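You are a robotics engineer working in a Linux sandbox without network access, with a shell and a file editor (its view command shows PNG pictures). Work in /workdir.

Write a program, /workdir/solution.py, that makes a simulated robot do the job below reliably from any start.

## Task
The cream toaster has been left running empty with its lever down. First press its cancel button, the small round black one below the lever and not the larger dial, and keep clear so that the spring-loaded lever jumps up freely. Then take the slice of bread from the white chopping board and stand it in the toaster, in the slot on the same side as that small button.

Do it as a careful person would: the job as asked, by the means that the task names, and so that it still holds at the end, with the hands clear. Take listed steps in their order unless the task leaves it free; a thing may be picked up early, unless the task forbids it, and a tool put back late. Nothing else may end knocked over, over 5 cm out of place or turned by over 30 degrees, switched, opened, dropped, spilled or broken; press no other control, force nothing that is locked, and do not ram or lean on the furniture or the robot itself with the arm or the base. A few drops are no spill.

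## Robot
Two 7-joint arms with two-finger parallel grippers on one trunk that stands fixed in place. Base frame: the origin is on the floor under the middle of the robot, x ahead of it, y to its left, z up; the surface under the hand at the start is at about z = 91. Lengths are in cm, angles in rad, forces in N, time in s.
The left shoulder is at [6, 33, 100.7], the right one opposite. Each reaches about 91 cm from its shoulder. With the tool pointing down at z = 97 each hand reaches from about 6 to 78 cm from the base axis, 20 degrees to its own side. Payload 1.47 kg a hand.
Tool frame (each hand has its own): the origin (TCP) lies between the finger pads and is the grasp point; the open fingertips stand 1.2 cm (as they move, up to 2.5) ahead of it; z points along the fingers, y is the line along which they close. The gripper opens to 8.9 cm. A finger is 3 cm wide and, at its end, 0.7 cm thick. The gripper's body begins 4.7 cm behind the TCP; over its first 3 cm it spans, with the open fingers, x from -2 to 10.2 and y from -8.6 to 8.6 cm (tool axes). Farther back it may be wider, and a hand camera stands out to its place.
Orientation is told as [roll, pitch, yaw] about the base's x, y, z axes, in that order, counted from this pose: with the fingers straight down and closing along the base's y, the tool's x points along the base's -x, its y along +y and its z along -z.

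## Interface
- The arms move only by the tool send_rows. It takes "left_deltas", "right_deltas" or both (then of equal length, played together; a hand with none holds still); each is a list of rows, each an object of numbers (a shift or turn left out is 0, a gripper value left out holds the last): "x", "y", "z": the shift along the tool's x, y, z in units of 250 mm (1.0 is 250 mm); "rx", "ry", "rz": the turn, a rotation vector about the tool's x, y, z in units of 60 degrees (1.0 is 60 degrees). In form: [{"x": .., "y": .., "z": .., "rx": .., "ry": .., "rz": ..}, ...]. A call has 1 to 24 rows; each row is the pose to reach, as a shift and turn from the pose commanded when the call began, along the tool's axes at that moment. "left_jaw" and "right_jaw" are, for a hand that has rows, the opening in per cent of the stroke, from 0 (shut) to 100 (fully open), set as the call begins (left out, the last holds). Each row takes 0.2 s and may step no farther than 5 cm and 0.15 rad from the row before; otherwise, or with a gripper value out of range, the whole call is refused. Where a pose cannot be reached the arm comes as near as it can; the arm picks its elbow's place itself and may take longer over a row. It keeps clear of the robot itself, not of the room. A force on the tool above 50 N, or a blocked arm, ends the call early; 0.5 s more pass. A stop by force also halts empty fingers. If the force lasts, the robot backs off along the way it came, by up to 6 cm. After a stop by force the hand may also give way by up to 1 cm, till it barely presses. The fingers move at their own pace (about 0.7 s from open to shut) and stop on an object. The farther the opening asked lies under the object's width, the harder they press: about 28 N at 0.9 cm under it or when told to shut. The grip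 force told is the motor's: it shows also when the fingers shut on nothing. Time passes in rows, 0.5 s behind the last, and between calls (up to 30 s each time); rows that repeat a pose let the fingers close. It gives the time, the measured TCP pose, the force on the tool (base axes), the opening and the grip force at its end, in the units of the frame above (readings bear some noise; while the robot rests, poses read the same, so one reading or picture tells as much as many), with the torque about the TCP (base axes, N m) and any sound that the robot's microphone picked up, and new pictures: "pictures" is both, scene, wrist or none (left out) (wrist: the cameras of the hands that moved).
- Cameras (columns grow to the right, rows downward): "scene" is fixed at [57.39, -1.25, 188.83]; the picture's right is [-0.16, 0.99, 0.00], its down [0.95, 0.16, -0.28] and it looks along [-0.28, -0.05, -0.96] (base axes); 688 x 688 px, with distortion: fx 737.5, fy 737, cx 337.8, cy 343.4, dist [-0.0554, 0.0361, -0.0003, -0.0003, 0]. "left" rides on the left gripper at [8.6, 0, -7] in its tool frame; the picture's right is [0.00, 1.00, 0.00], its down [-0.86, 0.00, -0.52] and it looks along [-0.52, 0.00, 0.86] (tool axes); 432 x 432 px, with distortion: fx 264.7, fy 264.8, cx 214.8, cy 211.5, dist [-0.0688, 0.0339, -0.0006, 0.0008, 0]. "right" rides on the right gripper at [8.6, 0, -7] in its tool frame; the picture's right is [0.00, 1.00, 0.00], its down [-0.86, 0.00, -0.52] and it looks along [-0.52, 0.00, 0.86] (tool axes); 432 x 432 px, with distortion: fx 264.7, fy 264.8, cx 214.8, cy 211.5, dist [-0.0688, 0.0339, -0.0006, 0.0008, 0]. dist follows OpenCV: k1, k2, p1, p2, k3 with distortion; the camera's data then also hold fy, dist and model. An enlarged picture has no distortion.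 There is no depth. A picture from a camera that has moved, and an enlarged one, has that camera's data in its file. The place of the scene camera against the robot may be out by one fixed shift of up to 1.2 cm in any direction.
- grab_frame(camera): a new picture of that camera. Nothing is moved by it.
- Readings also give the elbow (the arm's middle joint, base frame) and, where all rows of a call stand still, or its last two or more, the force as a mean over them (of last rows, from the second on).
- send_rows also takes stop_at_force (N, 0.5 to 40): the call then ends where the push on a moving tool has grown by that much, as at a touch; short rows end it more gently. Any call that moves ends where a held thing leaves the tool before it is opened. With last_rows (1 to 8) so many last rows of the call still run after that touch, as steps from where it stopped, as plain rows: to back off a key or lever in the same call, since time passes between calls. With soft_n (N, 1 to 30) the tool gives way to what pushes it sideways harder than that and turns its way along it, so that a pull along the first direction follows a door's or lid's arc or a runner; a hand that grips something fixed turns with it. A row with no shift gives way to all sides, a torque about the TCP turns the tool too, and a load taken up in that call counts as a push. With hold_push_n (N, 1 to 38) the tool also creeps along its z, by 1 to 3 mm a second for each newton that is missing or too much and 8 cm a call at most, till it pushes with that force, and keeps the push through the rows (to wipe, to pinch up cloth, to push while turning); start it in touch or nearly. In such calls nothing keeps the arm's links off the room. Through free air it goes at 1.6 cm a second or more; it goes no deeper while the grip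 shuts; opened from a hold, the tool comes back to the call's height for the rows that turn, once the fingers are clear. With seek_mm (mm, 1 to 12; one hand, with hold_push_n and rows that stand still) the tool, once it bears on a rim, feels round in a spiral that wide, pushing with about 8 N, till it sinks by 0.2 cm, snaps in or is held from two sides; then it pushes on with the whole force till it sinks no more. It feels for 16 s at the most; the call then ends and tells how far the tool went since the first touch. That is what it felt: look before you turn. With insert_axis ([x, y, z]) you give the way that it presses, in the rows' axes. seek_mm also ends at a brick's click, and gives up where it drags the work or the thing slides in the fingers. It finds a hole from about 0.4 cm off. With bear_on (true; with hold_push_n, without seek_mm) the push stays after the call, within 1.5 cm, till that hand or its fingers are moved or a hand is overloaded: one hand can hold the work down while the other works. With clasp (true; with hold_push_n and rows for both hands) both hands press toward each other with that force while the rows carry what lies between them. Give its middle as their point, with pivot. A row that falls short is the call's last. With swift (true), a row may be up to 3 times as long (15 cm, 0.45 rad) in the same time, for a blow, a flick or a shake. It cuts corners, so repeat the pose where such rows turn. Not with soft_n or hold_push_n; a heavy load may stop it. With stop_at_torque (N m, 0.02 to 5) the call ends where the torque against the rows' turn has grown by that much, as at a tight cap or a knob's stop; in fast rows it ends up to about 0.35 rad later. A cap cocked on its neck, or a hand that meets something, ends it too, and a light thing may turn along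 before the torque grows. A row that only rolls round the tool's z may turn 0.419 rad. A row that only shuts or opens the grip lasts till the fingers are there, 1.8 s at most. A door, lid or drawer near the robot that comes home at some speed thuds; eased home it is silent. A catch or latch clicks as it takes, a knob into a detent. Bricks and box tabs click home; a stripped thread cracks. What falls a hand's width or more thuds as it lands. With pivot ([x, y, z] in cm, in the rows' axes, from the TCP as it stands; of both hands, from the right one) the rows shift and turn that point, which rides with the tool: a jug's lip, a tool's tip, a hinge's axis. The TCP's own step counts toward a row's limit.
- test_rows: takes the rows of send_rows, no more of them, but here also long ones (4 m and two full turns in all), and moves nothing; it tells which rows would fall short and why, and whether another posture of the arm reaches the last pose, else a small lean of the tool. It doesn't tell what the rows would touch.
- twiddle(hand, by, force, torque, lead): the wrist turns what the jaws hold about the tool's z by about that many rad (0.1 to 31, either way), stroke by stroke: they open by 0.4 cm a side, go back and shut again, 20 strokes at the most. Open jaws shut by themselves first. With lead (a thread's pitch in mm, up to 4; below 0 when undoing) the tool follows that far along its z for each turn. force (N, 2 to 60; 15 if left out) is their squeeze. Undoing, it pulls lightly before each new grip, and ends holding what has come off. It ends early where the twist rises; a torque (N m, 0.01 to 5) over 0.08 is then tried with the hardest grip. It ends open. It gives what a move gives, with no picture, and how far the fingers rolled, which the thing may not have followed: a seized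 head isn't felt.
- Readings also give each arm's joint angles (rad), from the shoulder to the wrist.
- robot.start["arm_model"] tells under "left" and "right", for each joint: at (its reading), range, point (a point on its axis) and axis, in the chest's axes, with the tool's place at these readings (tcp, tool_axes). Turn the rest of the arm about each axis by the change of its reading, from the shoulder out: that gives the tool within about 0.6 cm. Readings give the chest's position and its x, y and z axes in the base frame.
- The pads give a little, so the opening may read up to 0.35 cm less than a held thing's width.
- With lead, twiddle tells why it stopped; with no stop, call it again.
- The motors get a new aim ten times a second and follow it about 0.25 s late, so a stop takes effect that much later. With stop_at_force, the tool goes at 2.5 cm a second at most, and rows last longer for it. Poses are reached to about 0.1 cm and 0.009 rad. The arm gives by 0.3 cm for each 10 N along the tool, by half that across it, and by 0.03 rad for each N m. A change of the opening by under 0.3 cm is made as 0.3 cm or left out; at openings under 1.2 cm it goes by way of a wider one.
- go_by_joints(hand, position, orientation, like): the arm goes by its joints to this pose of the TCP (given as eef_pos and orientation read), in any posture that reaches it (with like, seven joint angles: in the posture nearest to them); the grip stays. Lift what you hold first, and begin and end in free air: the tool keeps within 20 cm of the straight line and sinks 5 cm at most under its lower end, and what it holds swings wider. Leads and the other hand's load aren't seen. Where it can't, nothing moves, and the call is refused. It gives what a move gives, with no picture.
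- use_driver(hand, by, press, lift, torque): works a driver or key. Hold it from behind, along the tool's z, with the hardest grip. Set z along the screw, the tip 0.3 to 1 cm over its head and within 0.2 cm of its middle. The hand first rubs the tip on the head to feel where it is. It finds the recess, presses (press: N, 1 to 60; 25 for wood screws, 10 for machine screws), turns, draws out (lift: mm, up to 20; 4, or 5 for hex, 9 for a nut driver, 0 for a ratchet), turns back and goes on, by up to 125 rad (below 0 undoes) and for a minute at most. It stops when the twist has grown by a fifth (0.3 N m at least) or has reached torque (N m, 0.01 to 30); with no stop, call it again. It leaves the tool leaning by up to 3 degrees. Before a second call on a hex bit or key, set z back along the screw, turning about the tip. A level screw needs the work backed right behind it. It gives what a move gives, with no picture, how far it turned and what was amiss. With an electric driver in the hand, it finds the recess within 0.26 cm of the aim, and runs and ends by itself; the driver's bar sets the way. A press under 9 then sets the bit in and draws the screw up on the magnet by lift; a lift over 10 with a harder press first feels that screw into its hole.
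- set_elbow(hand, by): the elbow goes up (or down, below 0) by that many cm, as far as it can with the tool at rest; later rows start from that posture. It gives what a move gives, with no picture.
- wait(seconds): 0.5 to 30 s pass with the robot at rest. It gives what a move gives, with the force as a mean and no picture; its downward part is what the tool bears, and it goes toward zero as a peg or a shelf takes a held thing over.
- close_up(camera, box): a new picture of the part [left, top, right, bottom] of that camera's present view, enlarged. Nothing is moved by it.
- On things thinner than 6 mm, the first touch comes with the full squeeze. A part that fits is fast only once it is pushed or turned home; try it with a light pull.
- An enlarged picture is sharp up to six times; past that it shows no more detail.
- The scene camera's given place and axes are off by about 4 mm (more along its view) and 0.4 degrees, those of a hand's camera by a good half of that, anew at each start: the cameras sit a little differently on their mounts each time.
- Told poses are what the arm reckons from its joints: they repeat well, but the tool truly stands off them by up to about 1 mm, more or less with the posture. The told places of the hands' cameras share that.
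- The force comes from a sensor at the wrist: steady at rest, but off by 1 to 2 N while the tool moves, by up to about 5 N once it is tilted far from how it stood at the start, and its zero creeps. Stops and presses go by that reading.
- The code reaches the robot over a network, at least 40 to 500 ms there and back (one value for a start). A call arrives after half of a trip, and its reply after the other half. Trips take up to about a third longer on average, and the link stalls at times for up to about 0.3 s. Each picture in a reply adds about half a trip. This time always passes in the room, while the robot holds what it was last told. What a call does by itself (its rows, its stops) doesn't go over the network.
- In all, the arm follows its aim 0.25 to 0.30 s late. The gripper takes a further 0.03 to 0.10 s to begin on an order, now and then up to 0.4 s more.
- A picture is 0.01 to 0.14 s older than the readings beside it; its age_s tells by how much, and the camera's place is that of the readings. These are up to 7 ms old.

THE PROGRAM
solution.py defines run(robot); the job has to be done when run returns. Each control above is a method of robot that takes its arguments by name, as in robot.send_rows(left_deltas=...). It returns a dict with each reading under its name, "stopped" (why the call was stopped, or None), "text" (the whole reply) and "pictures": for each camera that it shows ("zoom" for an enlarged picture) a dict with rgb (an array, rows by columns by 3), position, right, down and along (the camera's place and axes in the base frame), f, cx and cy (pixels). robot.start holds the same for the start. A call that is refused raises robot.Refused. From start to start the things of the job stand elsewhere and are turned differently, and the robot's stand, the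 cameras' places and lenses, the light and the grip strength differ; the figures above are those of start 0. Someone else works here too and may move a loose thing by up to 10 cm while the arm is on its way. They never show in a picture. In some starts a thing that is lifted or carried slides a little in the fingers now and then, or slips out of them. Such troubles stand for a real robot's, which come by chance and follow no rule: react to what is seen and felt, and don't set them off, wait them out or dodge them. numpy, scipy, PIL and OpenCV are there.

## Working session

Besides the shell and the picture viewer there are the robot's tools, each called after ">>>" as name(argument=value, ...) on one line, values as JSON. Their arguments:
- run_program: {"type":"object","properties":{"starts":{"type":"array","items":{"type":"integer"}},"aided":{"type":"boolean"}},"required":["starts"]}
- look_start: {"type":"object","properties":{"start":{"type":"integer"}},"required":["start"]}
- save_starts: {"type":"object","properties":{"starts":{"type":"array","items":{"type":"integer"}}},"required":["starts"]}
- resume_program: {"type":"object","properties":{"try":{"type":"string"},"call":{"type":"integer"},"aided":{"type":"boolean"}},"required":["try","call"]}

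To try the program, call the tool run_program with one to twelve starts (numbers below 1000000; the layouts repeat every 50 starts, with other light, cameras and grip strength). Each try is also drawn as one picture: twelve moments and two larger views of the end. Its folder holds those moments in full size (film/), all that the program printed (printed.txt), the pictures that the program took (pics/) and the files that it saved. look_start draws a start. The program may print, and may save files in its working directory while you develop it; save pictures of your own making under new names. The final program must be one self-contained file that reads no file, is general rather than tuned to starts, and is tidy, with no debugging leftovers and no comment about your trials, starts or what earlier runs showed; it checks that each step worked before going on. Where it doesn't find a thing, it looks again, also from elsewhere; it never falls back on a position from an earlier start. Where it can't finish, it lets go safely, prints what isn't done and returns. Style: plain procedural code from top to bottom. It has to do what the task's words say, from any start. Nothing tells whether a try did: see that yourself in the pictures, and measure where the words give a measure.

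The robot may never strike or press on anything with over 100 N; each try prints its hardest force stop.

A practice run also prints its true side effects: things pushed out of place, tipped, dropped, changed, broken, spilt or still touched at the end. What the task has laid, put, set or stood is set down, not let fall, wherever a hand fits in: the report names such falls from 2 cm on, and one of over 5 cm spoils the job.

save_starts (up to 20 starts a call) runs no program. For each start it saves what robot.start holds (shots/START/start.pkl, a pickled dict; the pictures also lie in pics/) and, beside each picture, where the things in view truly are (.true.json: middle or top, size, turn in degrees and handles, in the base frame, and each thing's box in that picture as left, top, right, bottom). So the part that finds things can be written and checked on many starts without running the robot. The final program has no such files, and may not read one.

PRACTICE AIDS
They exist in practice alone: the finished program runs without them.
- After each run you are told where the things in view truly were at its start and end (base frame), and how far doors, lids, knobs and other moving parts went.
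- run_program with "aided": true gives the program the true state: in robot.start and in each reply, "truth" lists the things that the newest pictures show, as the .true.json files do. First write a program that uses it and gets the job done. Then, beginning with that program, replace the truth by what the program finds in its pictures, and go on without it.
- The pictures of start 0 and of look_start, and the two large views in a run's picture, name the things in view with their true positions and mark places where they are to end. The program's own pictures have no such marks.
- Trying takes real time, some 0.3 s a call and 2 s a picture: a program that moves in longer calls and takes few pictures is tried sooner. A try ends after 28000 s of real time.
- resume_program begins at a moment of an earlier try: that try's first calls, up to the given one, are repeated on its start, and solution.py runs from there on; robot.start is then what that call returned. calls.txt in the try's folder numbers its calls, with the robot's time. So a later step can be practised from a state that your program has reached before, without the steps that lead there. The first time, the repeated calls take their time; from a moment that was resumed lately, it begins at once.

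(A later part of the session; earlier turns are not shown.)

>>> run_program(starts=[19,38,32,36,1], aided=true)

```text
start 19: the program ran to its end; ended at 278 s after 143 calls; force stops 0; side effects: none; picture: runs/029_start19/film.png
truly, at the start (base frame, cm): toaster cancel button middle [49.5, 13.0, 94.8], slid to -0.0 (shut 0.0, open 0.2); slice of bread middle [52.6, -17.4, 92.6]; toaster browning dial middle [49.2, 7.0, 94.8], turned to 100.0 degrees (shut 0.0, open 250.0); toaster middle [63.2, 10.0, 100.5], turned -90.0 degrees; toaster lever middle [60.1, 10.0, 96.1], slid to 7.52 (shut 0.0, open 7.6); chopping board middle [62.5, -17.4, 91.4], turned 87.0 degrees
truly, at the end (base frame, cm): toaster cancel button middle [49.5, 13.0, 94.8], slid to -0.0 (shut 0.0, open 0.2); slice of bread middle [62.7, 12.0, 108.0]; toaster lever middle [60.1, 10.0, 103.6], slid to -0.0 (shut 0.0, open 7.6); toaster browning dial middle [49.1, 7.0, 94.8], turned to 100.0 degrees (shut 0.0, open 250.0); toaster middle [63.2, 10.0, 100.5], turned -90.0 degrees
truly, parts that move: toaster cancel button slides from 0 (shut) to 2 (open) mm: -0 at the start, -0 to 1.4 on the way, -0 at the end; toaster browning dial turns from 0 (shut) to 250 (open) degrees: 100 at the start, 100 to 100 on the way, 100 at the end; toaster lever slides from 0 (shut) to 76 (open) mm: 75.2 at the start, -0 to 75.2 on the way, -0 at the end
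fault: fail_passed
FAULT after hand_over
Setback: injected.
Setback: the slice does not hang in the right hand.
Done: the lever is up and the slice stands in the slot on the cancel button's side.

start 38: the program ran to its end; ended at 330 s after 149 calls; force stops 0; side effects: none; picture: runs/029_start38/film.png
truly, at the start (base frame, cm): toaster cancel button middle [44.5, 23.0, 94.8], slid to -0.0 (shut 0.0, open 0.2); slice of bread middle [32.5, -13.5, 92.6]; chopping board middle [42.4, -13.5, 91.4], turned 87.0 degrees; toaster browning dial middle [44.2, 17.0, 94.8], turned to 100.0 degrees (shut 0.0, open 250.0); toaster middle [58.2, 20.0, 100.5], turned -90.0 degrees; toaster lever middle [55.1, 20.0, 96.1], slid to 7.52 (shut 0.0, open 7.6)
truly, at the end (base frame, cm): toaster cancel button middle [44.5, 23.0, 94.8], slid to -0.0 (shut 0.0, open 0.2); slice of bread middle [57.1, 23.4, 108.4]; left toaster slot top [58.2, 22.8, 103.0], turned 0.0 degrees; toaster lever middle [55.1, 20.0, 103.6], slid to -0.0 (shut 0.0, open 7.6); toaster browning dial middle [44.2, 17.0, 94.8], turned to 100.0 degrees (shut 0.0, open 250.0); toaster middle [58.2, 20.0, 100.5], turned -90.0 degrees; chopping board middle [42.4, -13.5, 91.4], turned 87.0 degrees
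truly, parts that move: toaster cancel button slides from 0 (shut) to 2 (open) mm: -0 at the start, -0 to 1.4 on the way, -0 at the end; toaster browning dial turns from 0 (shut) to 250 (open) degrees: 100 at the start, 100 to 100 on the way, 100 at the end; toaster lever slides from 0 (shut) to 76 (open) mm: 75.2 at the start, -0 to 75.2 on the way, -0 at the end
fault: fail_turned
FAULT after turn_left_hand
Setback: injected.
Setback: the slice does not hang in the right hand.
Done: the lever is up and the slice stands in the slot on the cancel button's side.

start 32: the program ran to its end; ended at 213 s after 112 calls; force stops 0; side effects: none; picture: runs/029_start32/film.png
truly, at the start (base frame, cm): toaster cancel button middle [44.5, 13.0, 94.8], slid to -0.0 (shut 0.0, open 0.2); slice of bread middle [47.6, -29.5, 92.6]; left toaster slot top [58.2, 12.8, 95.5], turned 0.0 degrees; toaster browning dial middle [44.2, 7.0, 94.8], turned to 100.0 degrees (shut 0.0, open 250.0); toaster middle [58.2, 10.0, 100.5], turned -90.0 degrees; toaster lever middle [55.1, 10.0, 96.1], slid to 7.52 (shut 0.0, open 7.6); chopping board middle [57.5, -29.5, 91.4], turned 87.0 degrees
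truly, at the end (base frame, cm): toaster cancel button middle [44.5, 13.0, 94.8], slid to -0.0 (shut 0.0, open 0.2); slice of bread middle [57.2, 13.5, 108.4]; toaster lever middle [55.1, 10.0, 103.6], slid to -0.0 (shut 0.0, open 7.6); toaster browning dial middle [44.2, 7.0, 94.8], turned to 100.0 degrees (shut 0.0, open 250.0); toaster middle [58.2, 10.0, 100.5], turned -90.0 degrees; chopping board middle [57.5, -29.5, 91.4], turned 87.0 degrees
truly, parts that move: toaster cancel button slides from 0 (shut) to 2 (open) mm: -0 at the start, -0 to 1.3 on the way, -0 at the end; toaster browning dial turns from 0 (shut) to 250 (open) degrees: 100 at the start, 100 to 100 on the way, 100 at the end; toaster lever slides from 0 (shut) to 76 (open) mm: 75.2 at the start, -0 to 75.2 on the way, -0 at the end
fault: fail_passed
FAULT after hand_over
Setback: injected.
Done: the lever is up and the slice stands in the slot on the cancel button's side.

start 36: the program ran to its end; ended at 228 s after 125 calls; force stops 0; side effects: none; picture: runs/029_start36/film.png
truly, at the start (base frame, cm): toaster cancel button middle [49.5, 18.0, 94.8], slid to -0.0 (shut 0.0, open 0.2); slice of bread middle [52.6, -23.5, 92.6]; left toaster slot top [63.2, 17.8, 95.5], turned 0.0 degrees; toaster browning dial middle [49.2, 12.0, 94.8], turned to 100.0 degrees (shut 0.0, open 250.0); toaster middle [63.2, 15.0, 100.5], turned -90.0 degrees; toaster lever middle [60.1, 15.0, 96.1], slid to 7.52 (shut 0.0, open 7.6)
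truly, at the end (base frame, cm): toaster cancel button middle [49.5, 18.0, 94.8], slid to -0.0 (shut 0.0, open 0.2); slice of bread middle [61.7, 17.0, 108.5]; left toaster slot top [63.2, 17.8, 103.0], turned 0.0 degrees; toaster lever middle [60.1, 15.0, 103.6], slid to -0.0 (shut 0.0, open 7.6); toaster browning dial middle [49.2, 12.0, 94.8], turned to 100.0 degrees (shut 0.0, open 250.0); toaster middle [63.2, 15.0, 100.5], turned -90.0 degrees; chopping board middle [62.5, -23.5, 91.4], turned 87.0 degrees
truly, parts that move: toaster cancel button slides from 0 (shut) to 2 (open) mm: -0 at the start, -0 to 1.4 on the way, -0 at the end; toaster browning dial turns from 0 (shut) to 250 (open) degrees: 100 at the start, 100 to 100 on the way, 100 at the end; toaster lever slides from 0 (shut) to 76 (open) mm: 75.2 at the start, -0 to 75.2 on the way, -0 at the end
fault: fail_dipped
FAULT after enter_slot
Setback: injected.
Done: the lever is up and the slice stands in the slot on the cancel button's side.

start 1: the program ran to its end; ended at 370 s after 175 calls; force stops 0; side effects: none; picture: runs/029_start1/film.png
truly, at the start (base frame, cm): toaster cancel button middle [44.5, 18.0, 94.8], slid to -0.0 (shut 0.0, open 0.2); slice of bread middle [39.6, -18.5, 92.6]; left toaster slot top [58.2, 17.8, 95.5], turned 0.0 degrees; toaster browning dial middle [44.2, 12.0, 94.8], turned to 100.0 degrees (shut 0.0, open 250.0); toaster middle [58.2, 15.0, 100.5], turned -90.0 degrees; toaster lever middle [55.1, 15.0, 96.1], slid to 7.52 (shut 0.0, open 7.6); chopping board middle [49.5, -18.5, 91.4], turned 87.0 degrees
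truly, at the end (base frame, cm): toaster cancel button middle [44.5, 18.0, 94.8], slid to -0.0 (shut 0.0, open 0.2); slice of bread middle [43.7, -23.8, 92.6]; left toaster slot top [58.2, 17.8, 103.0], turned 0.0 degrees; toaster lever middle [55.1, 15.0, 103.6], slid to -0.0 (shut 0.0, open 7.6); toaster browning dial middle [44.2, 12.0, 94.8], turned to 100.0 degrees (shut 0.0, open 250.0); toaster middle [58.2, 15.0, 100.5], turned -90.0 degrees; chopping board middle [49.5, -18.5, 91.4], turned 87.0 degrees
truly, parts that move: toaster cancel button slides from 0 (shut) to 2 (open) mm: -0 at the start, -0 to 0.4 on the way, -0 at the end; toaster browning dial turns from 0 (shut) to 250 (open) degrees: 100 at the start, 100 to 100 on the way, 100 at the end; toaster lever slides from 0 (shut) to 76 (open) mm: 75.2 at the start, -0 to 75.2 on the way, -0 at the end
fault: fail_dipped
FAULT after enter_slot
Setback: injected.
Setback: the slice does not hang in the right hand.
Setback: the slice does not hang in the right hand.
Setback: the slice does not hang in the right hand.
Not done: the slice does not stand in the toaster, as the slice does not hang in the right hand.
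```

```bash
cd /workdir; cat > dev/picks.py <<'E'
import glob,re,sys,numpy as np
for d in sorted(sum([glob.glob('/workdir/runs/%s_*'%a) for a in sys.argv[1:]],[])):
    L=open(d+'/log.txt').read().split('\n')
    for i,l in enumerate(L):
        if l.startswith('draw_to_edge'):
            M=[x for x in L[i:i+12] if 'bread' in x][:7]
            if len(M)<7: continue
            B=[np.array(eval(x.split('bread ')[-1])) for x in M]; P=[np.array(re.search(r'(?:right|left) \[(.*?)\]',x).group(1).split(),float) for x in M]
            v,bd=[np.array(c.split(),float) for c in re.findall(r'centre=\[(.*?)\]',l)]
            yaw=re.search(r'yaw=(\S+?)}',l).group(1)
            hp=np.array(re.search(r'\[(.*?)\]',L[i+1]).group(1).split(),float)
            print(d.split('/')[-1].replace('_start',' ').ljust(7),'yaw',yaw.rjust(6),'half %.2f'%(v[1]-hp[1]),'viserr %5.2f'%(v[1]-B[0][1]),'z %.2f %.2f'%(P[2][2],P[3][2]),'pushed',*['%.1f'%(b[1]-B[0][1]) for b in B[3:6]],'depth %5.2f'%(B[6][2]+5-(P[6][2]-2.49)),re.search(r'w\S+ g\S+',M[4]).group(0),re.search(r'w\S+ g\S+',M[5]).group(0),re.search(r'w\S+ g\S+',M[6]).group(0),'LEFT' if any('held thing' in m for m in M) else '')
E
python3 dev/picks.py 028 029
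```

```text
028 11  yaw  -0.44 half 4.88 viserr -0.04 z 94.18 94.19 pushed 0.5 0.8 0.8 depth  0.99 w1.36 g0.1 w0.95 g1.0 w0.95 g0.3 
028 11  yaw  -4.74 half 4.90 viserr -0.03 z 94.21 94.22 pushed 0.4 0.8 0.8 depth  0.97 w1.39 g0.1 w1.0 g1.1 w1.0 g0.5 
028 15  yaw   0.40 half 4.86 viserr -0.18 z 94.24 94.23 pushed 0.4 0.8 0.8 depth  0.87 w1.37 g0.9 w0.95 g1.0 w0.95 g1.1 
028 15  yaw  -2.38 half 5.64 viserr -0.01 z 94.20 94.20 pushed 0.8 1.2 1.2 depth -0.26 w1.4 g0.7 w1.01 g1.3 w1.01 g1.0 
028 19  yaw  -0.53 half 4.97 viserr  0.03 z 94.10 94.10 pushed 0.5 0.8 0.8 depth  0.90 w1.44 g0.4 w0.92 g1.4 w0.92 g1.1 
028 30  yaw  -0.25 half 4.90 viserr -0.08 z 94.20 94.19 pushed 0.4 0.8 0.8 depth  0.97 w1.36 g0.2 w0.82 g1.5 w0.82 g1.1 
028 31  yaw  -0.30 half 4.85 viserr -0.08 z 94.16 94.19 pushed 0.5 0.8 0.8 depth  1.02 w1.36 g0.7 w0.8 g1.8 w0.8 g1.0 
028 31  yaw  -4.36 half 4.87 viserr -0.05 z 94.17 94.16 pushed 0.3 0.6 0.6 depth  1.16 w1.41 g0.4 w0.84 g1.9 w0.84 g1.0 
028 32  yaw  -0.23 half 4.82 viserr -0.05 z 93.88 94.14 pushed 0.4 0.7 0.7 depth  1.06 w1.36 g0.6 w0.97 g1.4 w0.97 g0.4 
028 36  yaw   0.46 half 5.05 viserr -0.05 z 93.94 94.13 pushed 0.3 0.6 0.6 depth  1.08 w1.36 g0.5 w0.81 g2.5 w0.81 g0.9 
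028 36  yaw  -2.35 half 5.80 viserr  0.05 z 93.94 94.18 pushed 0.5 0.9 0.9 depth  0.15 w1.21 g0.7 w0.84 g1.6 w0.84 g1.3 
028 39  yaw  -3.86 half 4.89 viserr -0.15 z 94.22 94.26 pushed 0.4 0.7 0.7 depth  0.89 w1.4 g0.3 w1.05 g1.1 w1.0 g0.3 
029 1   yaw   0.44 half 4.86 viserr  0.04 z 94.21 94.22 pushed 0.5 0.8 0.8 depth  0.81 w1.47 g0.6 w1.03 g0.9 w0.99 g0.5 
029 1   yaw  -3.05 half 4.83 viserr -0.02 z 94.21 94.22 pushed 0.3 0.6 0.6 depth -6.85 w1.47 g0.5 w0.99 g0.6 w0.99 g0.0 
029 1   yaw  -1.81 half 4.82 viserr  0.14 z 94.22 94.21 pushed 0.4 0.7 0.8 depth -6.76 w1.47 g0.2 w0.99 g0.2 w0.99 g0.1 
029 1   yaw  -2.28 half 4.85 viserr  0.04 z 94.22 94.22 pushed 0.3 0.6 0.6 depth -6.79 w1.4 g0.4 w0.99 g0.5 w0.99 g0.0 
029 19  yaw  -0.63 half 4.96 viserr  0.01 z 94.11 94.14 pushed 0.5 0.9 0.9 depth  1.03 w1.44 g0.1 w0.92 g1.3 w0.92 g1.1 
029 19  yaw  -1.22 half 4.85 viserr  0.00 z 94.06 94.12 pushed 0.3 0.6 0.6 depth -0.27 w1.44 g0.1 w0.92 g1.1 w0.88 g0.1 
029 19  yaw  -2.88 half 5.73 viserr -0.11 z 94.08 94.17 pushed 0.9 1.2 1.2 depth -0.42 w1.48 g0.2 w1.04 g1.0 w1.0 g0.7 
029 32  yaw   0.07 half 4.83 viserr  0.01 z 93.93 94.15 pushed 0.3 0.6 0.6 depth  1.16 w1.48 g0.1 w0.99 g1.2 w0.97 g0.9 
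029 32  yaw   0.99 half 4.82 viserr  0.00 z 93.87 94.20 pushed 0.4 0.7 0.7 depth  1.10 w1.48 g0.5 w1.04 g0.7 w0.99 g0.2 
029 36  yaw  -0.31 half 5.04 viserr  0.02 z 93.98 94.10 pushed 0.2 0.5 0.5 depth  1.16 w1.49 g0.5 w0.81 g2.4 w0.81 g1.1 
029 36  yaw  -0.13 half 4.95 viserr  0.01 z 94.01 94.09 pushed 0.1 0.4 0.4 depth  1.34 w1.4 g0.5 w0.87 g1.7 w0.84 g1.1 
029 38  yaw  -0.58 half 4.81 viserr -0.03 z 94.17 94.19 pushed 0.5 0.8 0.8 depth  0.95 w1.44 g0.1 w0.79 g1.5 w0.76 g1.1 
029 38  yaw  -2.83 half 4.75 viserr -0.01 z 94.19 94.20 pushed 0.3 0.6 0.7 depth -6.85 w1.48 g0.1 w1.01 g0.8 w0.95 g0.1 
029 38  yaw  -2.48 half 4.73 viserr -0.05 z 94.18 94.20 pushed 0.4 0.7 0.7 depth  1.05 w1.44 g0.6 w0.95 g0.7 w0.95 g0.4 
```

```bash
cd /workdir; ls; ls src dev; wc -l src/*; cat dev/build.sh
```

```text
dev
pics
runs
shots
solution.py
src
start0
summ.py
dev:
build.sh
debug.py
e1.py
e10.py
e11.py
e12.py
e13.py
e14.py
e15.py
e16.py
e17.py
e2.py
e3.py
e4.py
e5.py
e6.py
e7.py
e8.py
e9.py
f1.py
faults.py
faults_body.py
grid.py
k1.py
k2.py
k3.py
k4.py
kin.py
lib.py
mk.sh
mkfaults.py
multi.py
picks.py
sheet.py
stats.py
t1.py
t10.py
t11.py
t12.py
t13.py
t14.py
t15.py
t16.py
t17.py
t2.py
t3.py
t4.py
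t5.py
t6.py
t7.py
t8.py
t9.py

src:
a_geo.py
b_see.py
c_move.py
d_job.py
  118 src/a_geo.py
  219 src/b_see.py
   84 src/c_move.py
  315 src/d_job.py
  736 total
#!/bin/bash
cd /workdir; cat src/a_geo.py src/b_see.py src/c_move.py src/d_job.py "$@" > solution.py; python3 -c "import solution" 
```

```bash
cd /workdir; cat src/c_move.py src/d_job.py
```

```text
# ---------------------------------------------------------------- moving and looking

def pose_of(rig, hand):
    reading = rig["reading"]
    turn = Rotation.from_euler("xyz", reading[hand + "_orientation"]).as_matrix()
    return np.array(reading[hand + "_eef_pos"], float), turn @ DOWN


def shifted(rig, hand, shift):
    position, axes = pose_of(rig, hand)
    return position + shift, axes


def move(rig, hand, *poses, step=2.5, turn=0.11, jaw=None, **limits):
    """Go through the poses on straight lines, at most step cm and turn rad a row; tells whether the hand got there."""
    position, axes = pose_of(rig, hand)
    way = []
    for goal, goal_axes in poses:
        twist = Rotation.from_matrix(axes.T @ goal_axes).as_rotvec()
        count = int(max(1, np.ceil(np.linalg.norm(goal - position) / step), np.ceil(np.linalg.norm(twist) / turn)))
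        for share in np.arange(1, count + 1) / count:
            way.append((position + (goal - position) * share, axes @ Rotation.from_rotvec(twist * share).as_matrix()))
        position, axes = goal, goal_axes
    if jaw is not None:
        limits[hand + "_jaw"] = 100 * jaw / STROKE
    for first in range(0, len(way), 23):
        part = way[first:first + 23]
        position, axes = pose_of(rig, hand)
        rows = []
        for goal, goal_axes in part + part[-1:]:
            shift = axes.T @ (goal - position) / 25
            twist = Rotation.from_matrix(axes.T @ goal_axes).as_rotvec(degrees=True) / 60
            rows.append(dict(zip(("x", "y", "z", "rx", "ry", "rz"), map(float, [*shift, *twist]))))
        rig["reading"] = rig["robot"].send_rows(**{hand + "_deltas": rows}, **limits)
        if rig["reading"]["stopped"] or np.linalg.norm(pose_of(rig, hand)[0] - part[-1][0]) > 0.8:
            return False
    return True


def travel(rig, hand, *poses, **options):
    """A move that has to arrive. The hand with the slice leaves a trail, by which it can go back to the board."""
    if not move(rig, hand, *poses, **options):
        raise StepFailed(f"the {hand} hand did not arrive ({rig['reading']['stopped'] or 'out of reach'})")
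    if hand == rig["holder"]:
        rig["trails"][hand].append(poses[-1])


def swing(rig, hand, pose, posture):
    """Go to the pose by the joints, ending in a posture like the given one."""
    orientation = Rotation.from_matrix(pose[1] @ DOWN).as_euler("xyz")
    rig["reading"] = rig["robot"].go_by_joints(
        hand=hand, position=pose[0].tolist(), orientation=orientation.tolist(), like=posture)
    travel(rig, hand, pose)


def set_jaw(rig, hand, width):
    rig["reading"] = rig["robot"].send_rows(**{hand + "_deltas": [{"x": 0.0}] * 3, hand + "_jaw": 100 * width / STROKE})


def pinch(rig, hand, width=PINCH):
    """Shut on the slice in two stages, so that the fingers do not strike it."""
    set_jaw(rig, hand, 1.45)
    set_jaw(rig, hand, width)


def picture(rig, camera):
    """A new picture, with the camera's place corrected as far as its error is known."""
    pic = dict(rig["robot"].grab_frame(camera=camera)["pictures"][camera])
    pic["position"] = np.asarray(pic["position"]) - np.asarray(pic["right"]) * rig["camera_error"].get(camera, 0.0)
    return pic


def held_crust(rig):
    """The crust of the held slice, as the holding hand's camera sees it."""
    hand = rig["holder"]
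    position, axes = pose_of(rig, hand)
    start, along = HELD_EDGE[hand]
    for _ in range(2):
        crust = trace_crust(picture(rig, hand), position + axes @ start, axes @ along, axes[:, 1])
        if crust is not None:
            return crust
    raise StepFailed(f"the slice does not hang in the {hand} hand")


# ---------------------------------------------------------------- cancelling the toaster

def search_toaster(rig):
    """Look for the toaster with the scene camera and, failing that, with the left hand's from several places."""
    toaster = find_toaster(picture(rig, "scene"))
    for y in (35.0, 15.0, -5.0):
        if toaster is None:
            travel(rig, "left", (np.array([34.0, y, TOASTER_Z + 15]), aim(0, 76, 180)))
            toaster = find_toaster(picture(rig, "left")) or find_toaster(picture(rig, "scene"))
    if toaster is None:
        raise StepFailed("the toaster was not found")
    return toaster


def view_toaster(rig, toaster, side=0):
    """Measure the toaster with the left hand's camera from above its front; gives it and the picture.

    With a side given, the hand stands out to that side, so that what it holds does not hide the slots.
    """
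    before, above, dip = (12.2, 14.8, 68) if side else (18.0, 13.5, 76)
    for aside in (0.0, 2.5, -2.0, 5.0):
        expected = toaster or search_toaster(rig)
        left = heading(expected["yaw"] + 90) * (side * (10 + aside) if side else aside)
        travel(rig, "left", (before_toaster(expected, before, TOASTER_Z + above) + left, aim(expected["yaw"], dip, 180)))
        pic = picture(rig, "left")
        toaster = find_toaster(pic, expected)
        if toaster is not None and np.linalg.norm(toaster["centre"] - expected["centre"]) < 3.5:
            return toaster, pic
    raise StepFailed("the toaster could not be measured")


def press_button(rig, toaster, button, side, force):
    """Press with the shut fingers' upper front edge, the hand leaning back and outward, away from the lever."""
    forward, axes = heading(toaster["yaw"]), aim(toaster["yaw"] - 15 * side, 56, 180)
    edge = button + axes[:, 0] * FINGER_WIDTH / 2
    travel(rig, "left", tips_at(edge - forward * 4, axes, 0), step=2.0, jaw=0)
    if move(rig, "left", tips_at(edge - forward * 1.3, axes, 0), step=0.5, stop_at_force=force):
        move(rig, "left", tips_at(edge + forward * 1.5, axes, 0), step=0.15, stop_at_force=force)
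    travel(rig, "left", tips_at(edge - forward * 4, axes, 0))


def cancel_toaster(rig):
    """Press the cancel button, harder each time, until the lever is seen up; gives the toaster and the button's side."""
    toaster, _ = view_toaster(rig, None)
    for force in (3.5, 5.5, 8.0, 10.0):
        between = before_toaster(toaster, 24, TOASTER_Z + 4), aim(toaster["yaw"], 76, 180)
        front_view = before_toaster(toaster, 23, BUTTON_Z + 7.2), aim(toaster["yaw"], 70, 180)
        travel(rig, "left", between, front_view, step=4.0)
        found = find_button(picture(rig, "left"), toaster)
        if found is not None:
            press_button(rig, toaster, *found, force)
        travel(rig, "left", front_view)
        travel(rig, "left", between, step=4.0, jaw=STROKE)
        toaster, pic = view_toaster(rig, toaster)
        if found is not None and lever_is_up(pic, toaster):
            return toaster, found[1]
    raise StepFailed("the cancel button was not found" if found is None else "the lever did not come up")


# ---------------------------------------------------------------- picking the slice up

def board_frame(board):
    """The direction from the board's right edge toward its middle, and the board's half sizes that way and across."""
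    long_side_runs_ahead = abs(board["yaw"]) < 45
    return 90 + wrap(board["yaw"], 90), np.array(BOARD_SIZE[::-1] if long_side_runs_ahead else BOARD_SIZE) / 2


def slice_view(spot, board):
    yaw = board_frame(board)[0]
    return at_height(spot - heading(yaw) * 3 + heading(yaw - 90) * 2.5, COUNTER_Z + 20), aim(yaw, 90, 90)


def view_slice(rig, board=None, spot=None):
    """Measure the slice and the board with the right hand's camera from straight above the slice.

    Without a spot to look at, the scene camera is asked; if that fails too, the board is searched end by end.
    """
    for along in (-8, 6, -8, 6, 0):
        if spot is None:
            travel(rig, "right", (RIGHT_REST, pose_of(rig, "right")[1]), step=4.0, jaw=STROKE)
            pic = picture(rig, "scene")
            board = find_board(pic) or board or {"centre": WORK_AREA + [0, -15, 0], "yaw": 0.0}
            bread = find_slice(pic, board["centre"], 24)
            spot = bread["centre"] if bread else board["centre"] + heading(board["yaw"]) * along
            swing(rig, "right", slice_view(spot, board), RIGHT_POSTURE)
        else:
            travel(rig, "right", slice_view(spot, board), jaw=STROKE)
        pic = picture(rig, "right")
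        bread, measured = find_slice(pic, spot, 20), find_board(pic, board)
        if bread and measured and np.linalg.norm((bread["centre"] - spot)[:2]) < 3.5:
            return bread, measured
        board, spot = measured or board, bread["centre"] if bread and measured else None
    raise StepFailed("the slice was not found on the board")


def hook_point(bread, yaw):
    """The point of the slice's right edge that is to be pinched."""
    inward, ahead = heading(yaw), heading(yaw - 90)
    offsets = bread["outline"] - bread["centre"]
    edge = offsets[(np.abs(offsets @ ahead - HOOK_AHEAD) < FINGER_WIDTH / 2) & (offsets @ inward < 0)]
    return bread["centre"] + ahead * HOOK_AHEAD + inward * np.median(edge @ inward)


def slide_slice(rig, bread, shift, yaw, askew):
    """Rest two fingertips on the slice and shift it, turning it from askew to square with yaw."""
    width = 3.0
    first = tips_at(bread["centre"] + heading(yaw + askew) - UP * 0.2, aim(yaw + askew, 90, 90), width)
    last = tips_at(bread["centre"] + shift + heading(yaw) - UP * 0.2, aim(yaw, 90, 90), width)
    travel(rig, "right", (first[0] + UP * 3, first[1]), jaw=width)
    pic = picture(rig, "right")
    rig["camera_error"]["right"] += finger_midline(pic, pose_of(rig, "right"), width)
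    if slice_has_stayed(pic, bread) and move(rig, "right", first, step=0.5, stop_at_force=10):
        move(rig, "right", last, step=1.0, turn=0.06)
    travel(rig, "right", shifted(rig, "right", UP * 5))


def draw_to_edge(rig):
    """Slide the slice until it lies square and juts out over the board's right edge; gives the slice and the board."""
    bread, board = view_slice(rig)
    for _ in range(5):
        yaw, half = board_frame(board)
        inward, ahead = heading(yaw), heading(yaw - 90)
        offset = bread["centre"] - board["centre"]
        if abs(offset @ inward) > half[0] or abs(offset @ ahead) > half[1]:
            raise StepFailed("the slice does not lie on the board")
        askew = wrap(bread["yaw"] - yaw, 90)
        half_slice = (bread["centre"] - hook_point(bread, yaw + askew)) @ heading(yaw + askew)
        outward = offset @ inward + half[0] - half_slice + OVERHANG
        along = np.clip(offset @ ahead, 7 - half[1], half[1] - 7) - offset @ ahead
        if abs(outward) < 0.35 and abs(askew) < 7 and abs(along) < 2:
            return bread, board
        shift = ahead * along - inward * outward
        slide_slice(rig, bread, shift, yaw, askew if abs(askew) > 5 else 0.0)
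        bread, board = view_slice(rig, board, bread["centre"] + shift)
    raise StepFailed("the slice could not be drawn over the board's edge")


def pinch_and_lift(rig, bread, board):
    """Feel for the counter, slip a finger under the jutting edge, pinch lightly and raise the slice until it hangs."""
    yaw, dip, width = board_frame(board)[0], 34, HOOK_WIDTH
    inward = heading(yaw)
    edge = at_height(hook_point(bread, yaw), COUNTER_Z)
    outside = edge - inward * 0.7
    travel(rig, "right", hook_at(edge - inward * 1.5 + UP * 5, yaw, dip, width), jaw=width)
    if move(rig, "right", hook_at(outside + UP * 1.2, yaw, dip, width), step=0.5, stop_at_force=4):
        move(rig, "right", hook_at(outside + UP * 0.45, yaw, dip, width), step=0.1, stop_at_force=2)
    height = (pose_of(rig, "right")[0] - hook_at(outside, yaw, dip, width)[0])[2]
    under = edge + inward * 1.2 + UP * np.clip(height, 0.68, 0.8)
    if height > 1.1 or not move(rig, "right", hook_at(under, yaw, dip, width), step=0.4):
        travel(rig, "right", shifted(rig, "right", UP * 0.3 - inward * 2.5))
        raise StepFailed("the finger did not get under the slice")
    pinch(rig, "right")
    rig["holder"], rig["trails"]["right"] = "right", []
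    tip = pose_of(rig, "right")[0] - hook_at(np.zeros(3), yaw, dip, PINCH)[0]
    arc = [hook_at(tip + UP * up + inward * over, yaw, tilt, PINCH)
           for up, over, tilt in ((2, 0.6, dip), (5, 3, 55), (9, 8, 90), (12, 9, 90))]
    travel(rig, "right", *arc, step=0.9, turn=0.08)
    held_crust(rig)


# ---------------------------------------------------------------- passing it on and standing it in the slot

def hand_over(rig, board):
    """Over the board, take the slice that hangs by its side from the right hand by its near end with the left."""
    ahead, left = heading(PASS_YAW), heading(PASS_YAW + 90)
    hang = np.array([max(PASS_NEAREST, board["centre"][0] - 9), board["centre"][1] - 1, BOARD_Z + HANG + 3.5])
    travel(rig, "right", tips_at(hang, aim(PASS_YAW, 90), PINCH), step=1.5, turn=0.08)
    axes = aim(PASS_YAW, 28)
    grip = hang - ahead * 3.4 - UP * 3.8
    ready = tips_at(grip - axes[:, 2] * 7.5, axes, PINCH)
    swing(rig, "left", ready, LEFT_POSTURE)
    for width in (1.05, 0.95, 0.85):
        crust = trace_crust(picture(rig, "left"), hang - ahead * 6.2 - UP, -UP, left)
        if crust is None:
            raise StepFailed("the slice is not where it should hang")
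        taking = tips_at(grip + left * (np.median(crust) + 0.45), axes, PINCH)
        travel(rig, "left", taking, step=1.5, jaw=4.5)
        pinch(rig, "left", width)
        if rig["reading"]["left_gripper_force"] > HOLDING_FORCE:
            break
        set_jaw(rig, "left", 4.5)
        travel(rig, "left", ready, step=1.5)
    else:
        raise StepFailed("the left hand got no hold of the slice")
    set_jaw(rig, "right", 3.5)
    rig["holder"], rig["trails"]["left"] = "left", [taking]
    travel(rig, "right", shifted(rig, "right", UP * 6 + ahead * 2), (RIGHT_REST, aim(0, 90)), step=4.0)
    held_crust(rig)


def turn_left_hand(rig):
    """Raise the left hand from the board and turn it half round in front of the robot; a slice in it then hangs upright."""
    position, axes = pose_of(rig, "left")
    tips = position + axes[:, 2] * tip_ahead(PINCH)
    travel(rig, "left", tips_at(at_height(tips, BOARD_Z + 15) - heading(PASS_YAW) * 4, aim(PASS_YAW, 32), PINCH))
    for x, y, above, yaw, dip in TURNING_WAY:
        travel(rig, "left", tips_at(np.array([x, y, TOASTER_Z + above]), aim(yaw, dip), PINCH))


def enter_slot(rig, toaster, side):
    """Centre the slice's lower edge over the slot and dip it in; gives where the fingertips then are, or None."""
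    forward, left = heading(toaster["yaw"]), heading(toaster["yaw"] + 90)
    over = slot_of(toaster, side) + forward * 0.2 + UP * 11.5
    hover = tips_at(over, aim(toaster["yaw"], 68, 180), PINCH)
    travel(rig, "left", hover, step=2.0)
    before = held_crust(rig)
    corner = np.median(before[-15:-3])
    over, axes = over - left * corner * 0.55, aim(toaster["yaw"] + 4.5 * corner, 68, 180)
    travel(rig, "left", tips_at(over - UP * 0.5, axes, PINCH), tips_at(over - UP * 4.5, axes, PINCH), step=0.7)
    after = held_crust(rig)
    if abs(len(after) - len(before)) * CRUST_STEP < 1.8 and abs(np.median(after[-15:-3]) - corner * 0.55) < 1.2:
        return over - UP * 4.5, axes
    travel(rig, "left", hover, step=0.7)
    return None


def stand_in_slot(rig, toaster, side):
    """Lower the slice into the slot until it stands on the carriage, and let go of it."""
    for _ in range(3):
        toaster, _ = view_toaster(rig, toaster, side)
        entered = enter_slot(rig, toaster, side)
        if entered is not None:
            break
    else:
        raise StepFailed("the slice did not go into the slot")
    tips, axes = entered
    travel(rig, "left", tips_at(at_height(tips, CARRIAGE_Z + 8.4), axes, PINCH), step=0.7)
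    # The slice leans after a finger, which would pull it out again unless the jaws open all the way.
    set_jaw(rig, "left", 3.0)
    set_jaw(rig, "left", STROKE)
    rig["holder"] = None
    travel(rig, "left", shifted(rig, "left", UP * 8 - heading(toaster["yaw"]) * 3))


# ---------------------------------------------------------------- the job

def hand_back(rig):
    """Take the left hand back along its trail and pass the slice to the right hand again."""
    travel(rig, "left", *rig["trails"]["left"][::-1])
    position, axes = rig["trails"]["right"][-1]
    travel(rig, "right", (position + UP * 6, axes), step=4.0, jaw=4.5)
    travel(rig, "right", (position - UP * 0.7, axes), step=1.0)
    pinch(rig, "right")
    set_jaw(rig, "left", 4.5)
    travel(rig, "left", shifted(rig, "left", pose_of(rig, "left")[1][:, 2] * -7.5), step=1.5)


def lay_down(rig):
    """Take the right hand back along its trail, lean the slice that it may hold over on the board, and let go."""
    trail = rig["trails"]["right"]
    if trail and move(rig, "right", *trail[::-1]):
        position, axes = trail[0]
        tips = position + axes[:, 2] * tip_ahead(PINCH)
        move(rig, "right", tips_at(at_height(tips + axes[:, 1] * 0.1 * HANG, BOARD_Z + HANG), axes, PINCH),
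             tips_at(at_height(tips + axes[:, 1] * 0.96 * HANG, BOARD_Z + 2.5), axes, PINCH), step=0.7, stop_at_force=10)
    set_jaw(rig, "right", HOOK_WIDTH)
    travel(rig, "right", shifted(rig, "right", pose_of(rig, "right")[1][:, 2] * -4), step=1.0)


def withdraw(rig):
    """Put back what may be held, and draw both hands away from the counter."""
    holder, rig["holder"] = rig["holder"], None
    if holder == "left" and rig["reading"]["left_gripper_force"] > HOLDING_FORCE:
        hand_back(rig)
        holder = "right"
    if holder == "right":
        lay_down(rig)
    position, axes = pose_of(rig, "right")
    travel(rig, "right", (at_height(position, max(position[2], RIGHT_REST[2] - 6)), axes))
    travel(rig, "right", (RIGHT_REST, aim(0, 90) if axes[0, 0] > 0 else axes), jaw=STROKE)
    set_jaw(rig, "left", STROKE)
    position, axes = pose_of(rig, "left")
    if axes[0, 0] > 0:
        turn_left_hand(rig)
    else:
        travel(rig, "left", (at_height(position, max(position[2], TOASTER_Z + 13)), axes))


def load_toaster(rig, toaster, side):
    """Bring the slice from the board into the slot, beginning anew after a step that failed."""
    problem = None
    for _ in range(4):
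        try:
            bread, board = draw_to_edge(rig)
            pinch_and_lift(rig, bread, board)
            hand_over(rig, board)
            turn_left_hand(rig)
            stand_in_slot(rig, toaster, side)
            problem = "the slice is not seen standing in the slot"
        except (StepFailed, rig["robot"].Refused) as failure:
            problem = str(failure)
            withdraw(rig)
        toaster, pic = view_toaster(rig, toaster)
        if slice_stands(pic, toaster, side) and lever_is_up(pic, toaster):
            return
        print(f"Setback: {problem}.")
    raise StepFailed(problem)


def run(robot):
    rig = {"robot": robot, "reading": robot.start, "camera_error": {"right": 0.0}, "holder": None, "trails": {}}
    undone = "the toaster is not cancelled and the slice is not in it"
    try:
        travel(rig, "right", (RIGHT_REST, DOWN), step=4.0)
        toaster, side = cancel_toaster(rig)
        undone = "the slice does not stand in the toaster"
        load_toaster(rig, toaster, side)
        print("Done: the lever is up and the slice stands in the slot on the cancel button's side.")
    except (StepFailed, robot.Refused) as failure:
        print(f"Not done: {undone}, as {failure}.")
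        try:
            withdraw(rig)
        except (StepFailed, robot.Refused) as second_failure:
            print(f"The hands are not fully drawn back: {second_failure}.")
```

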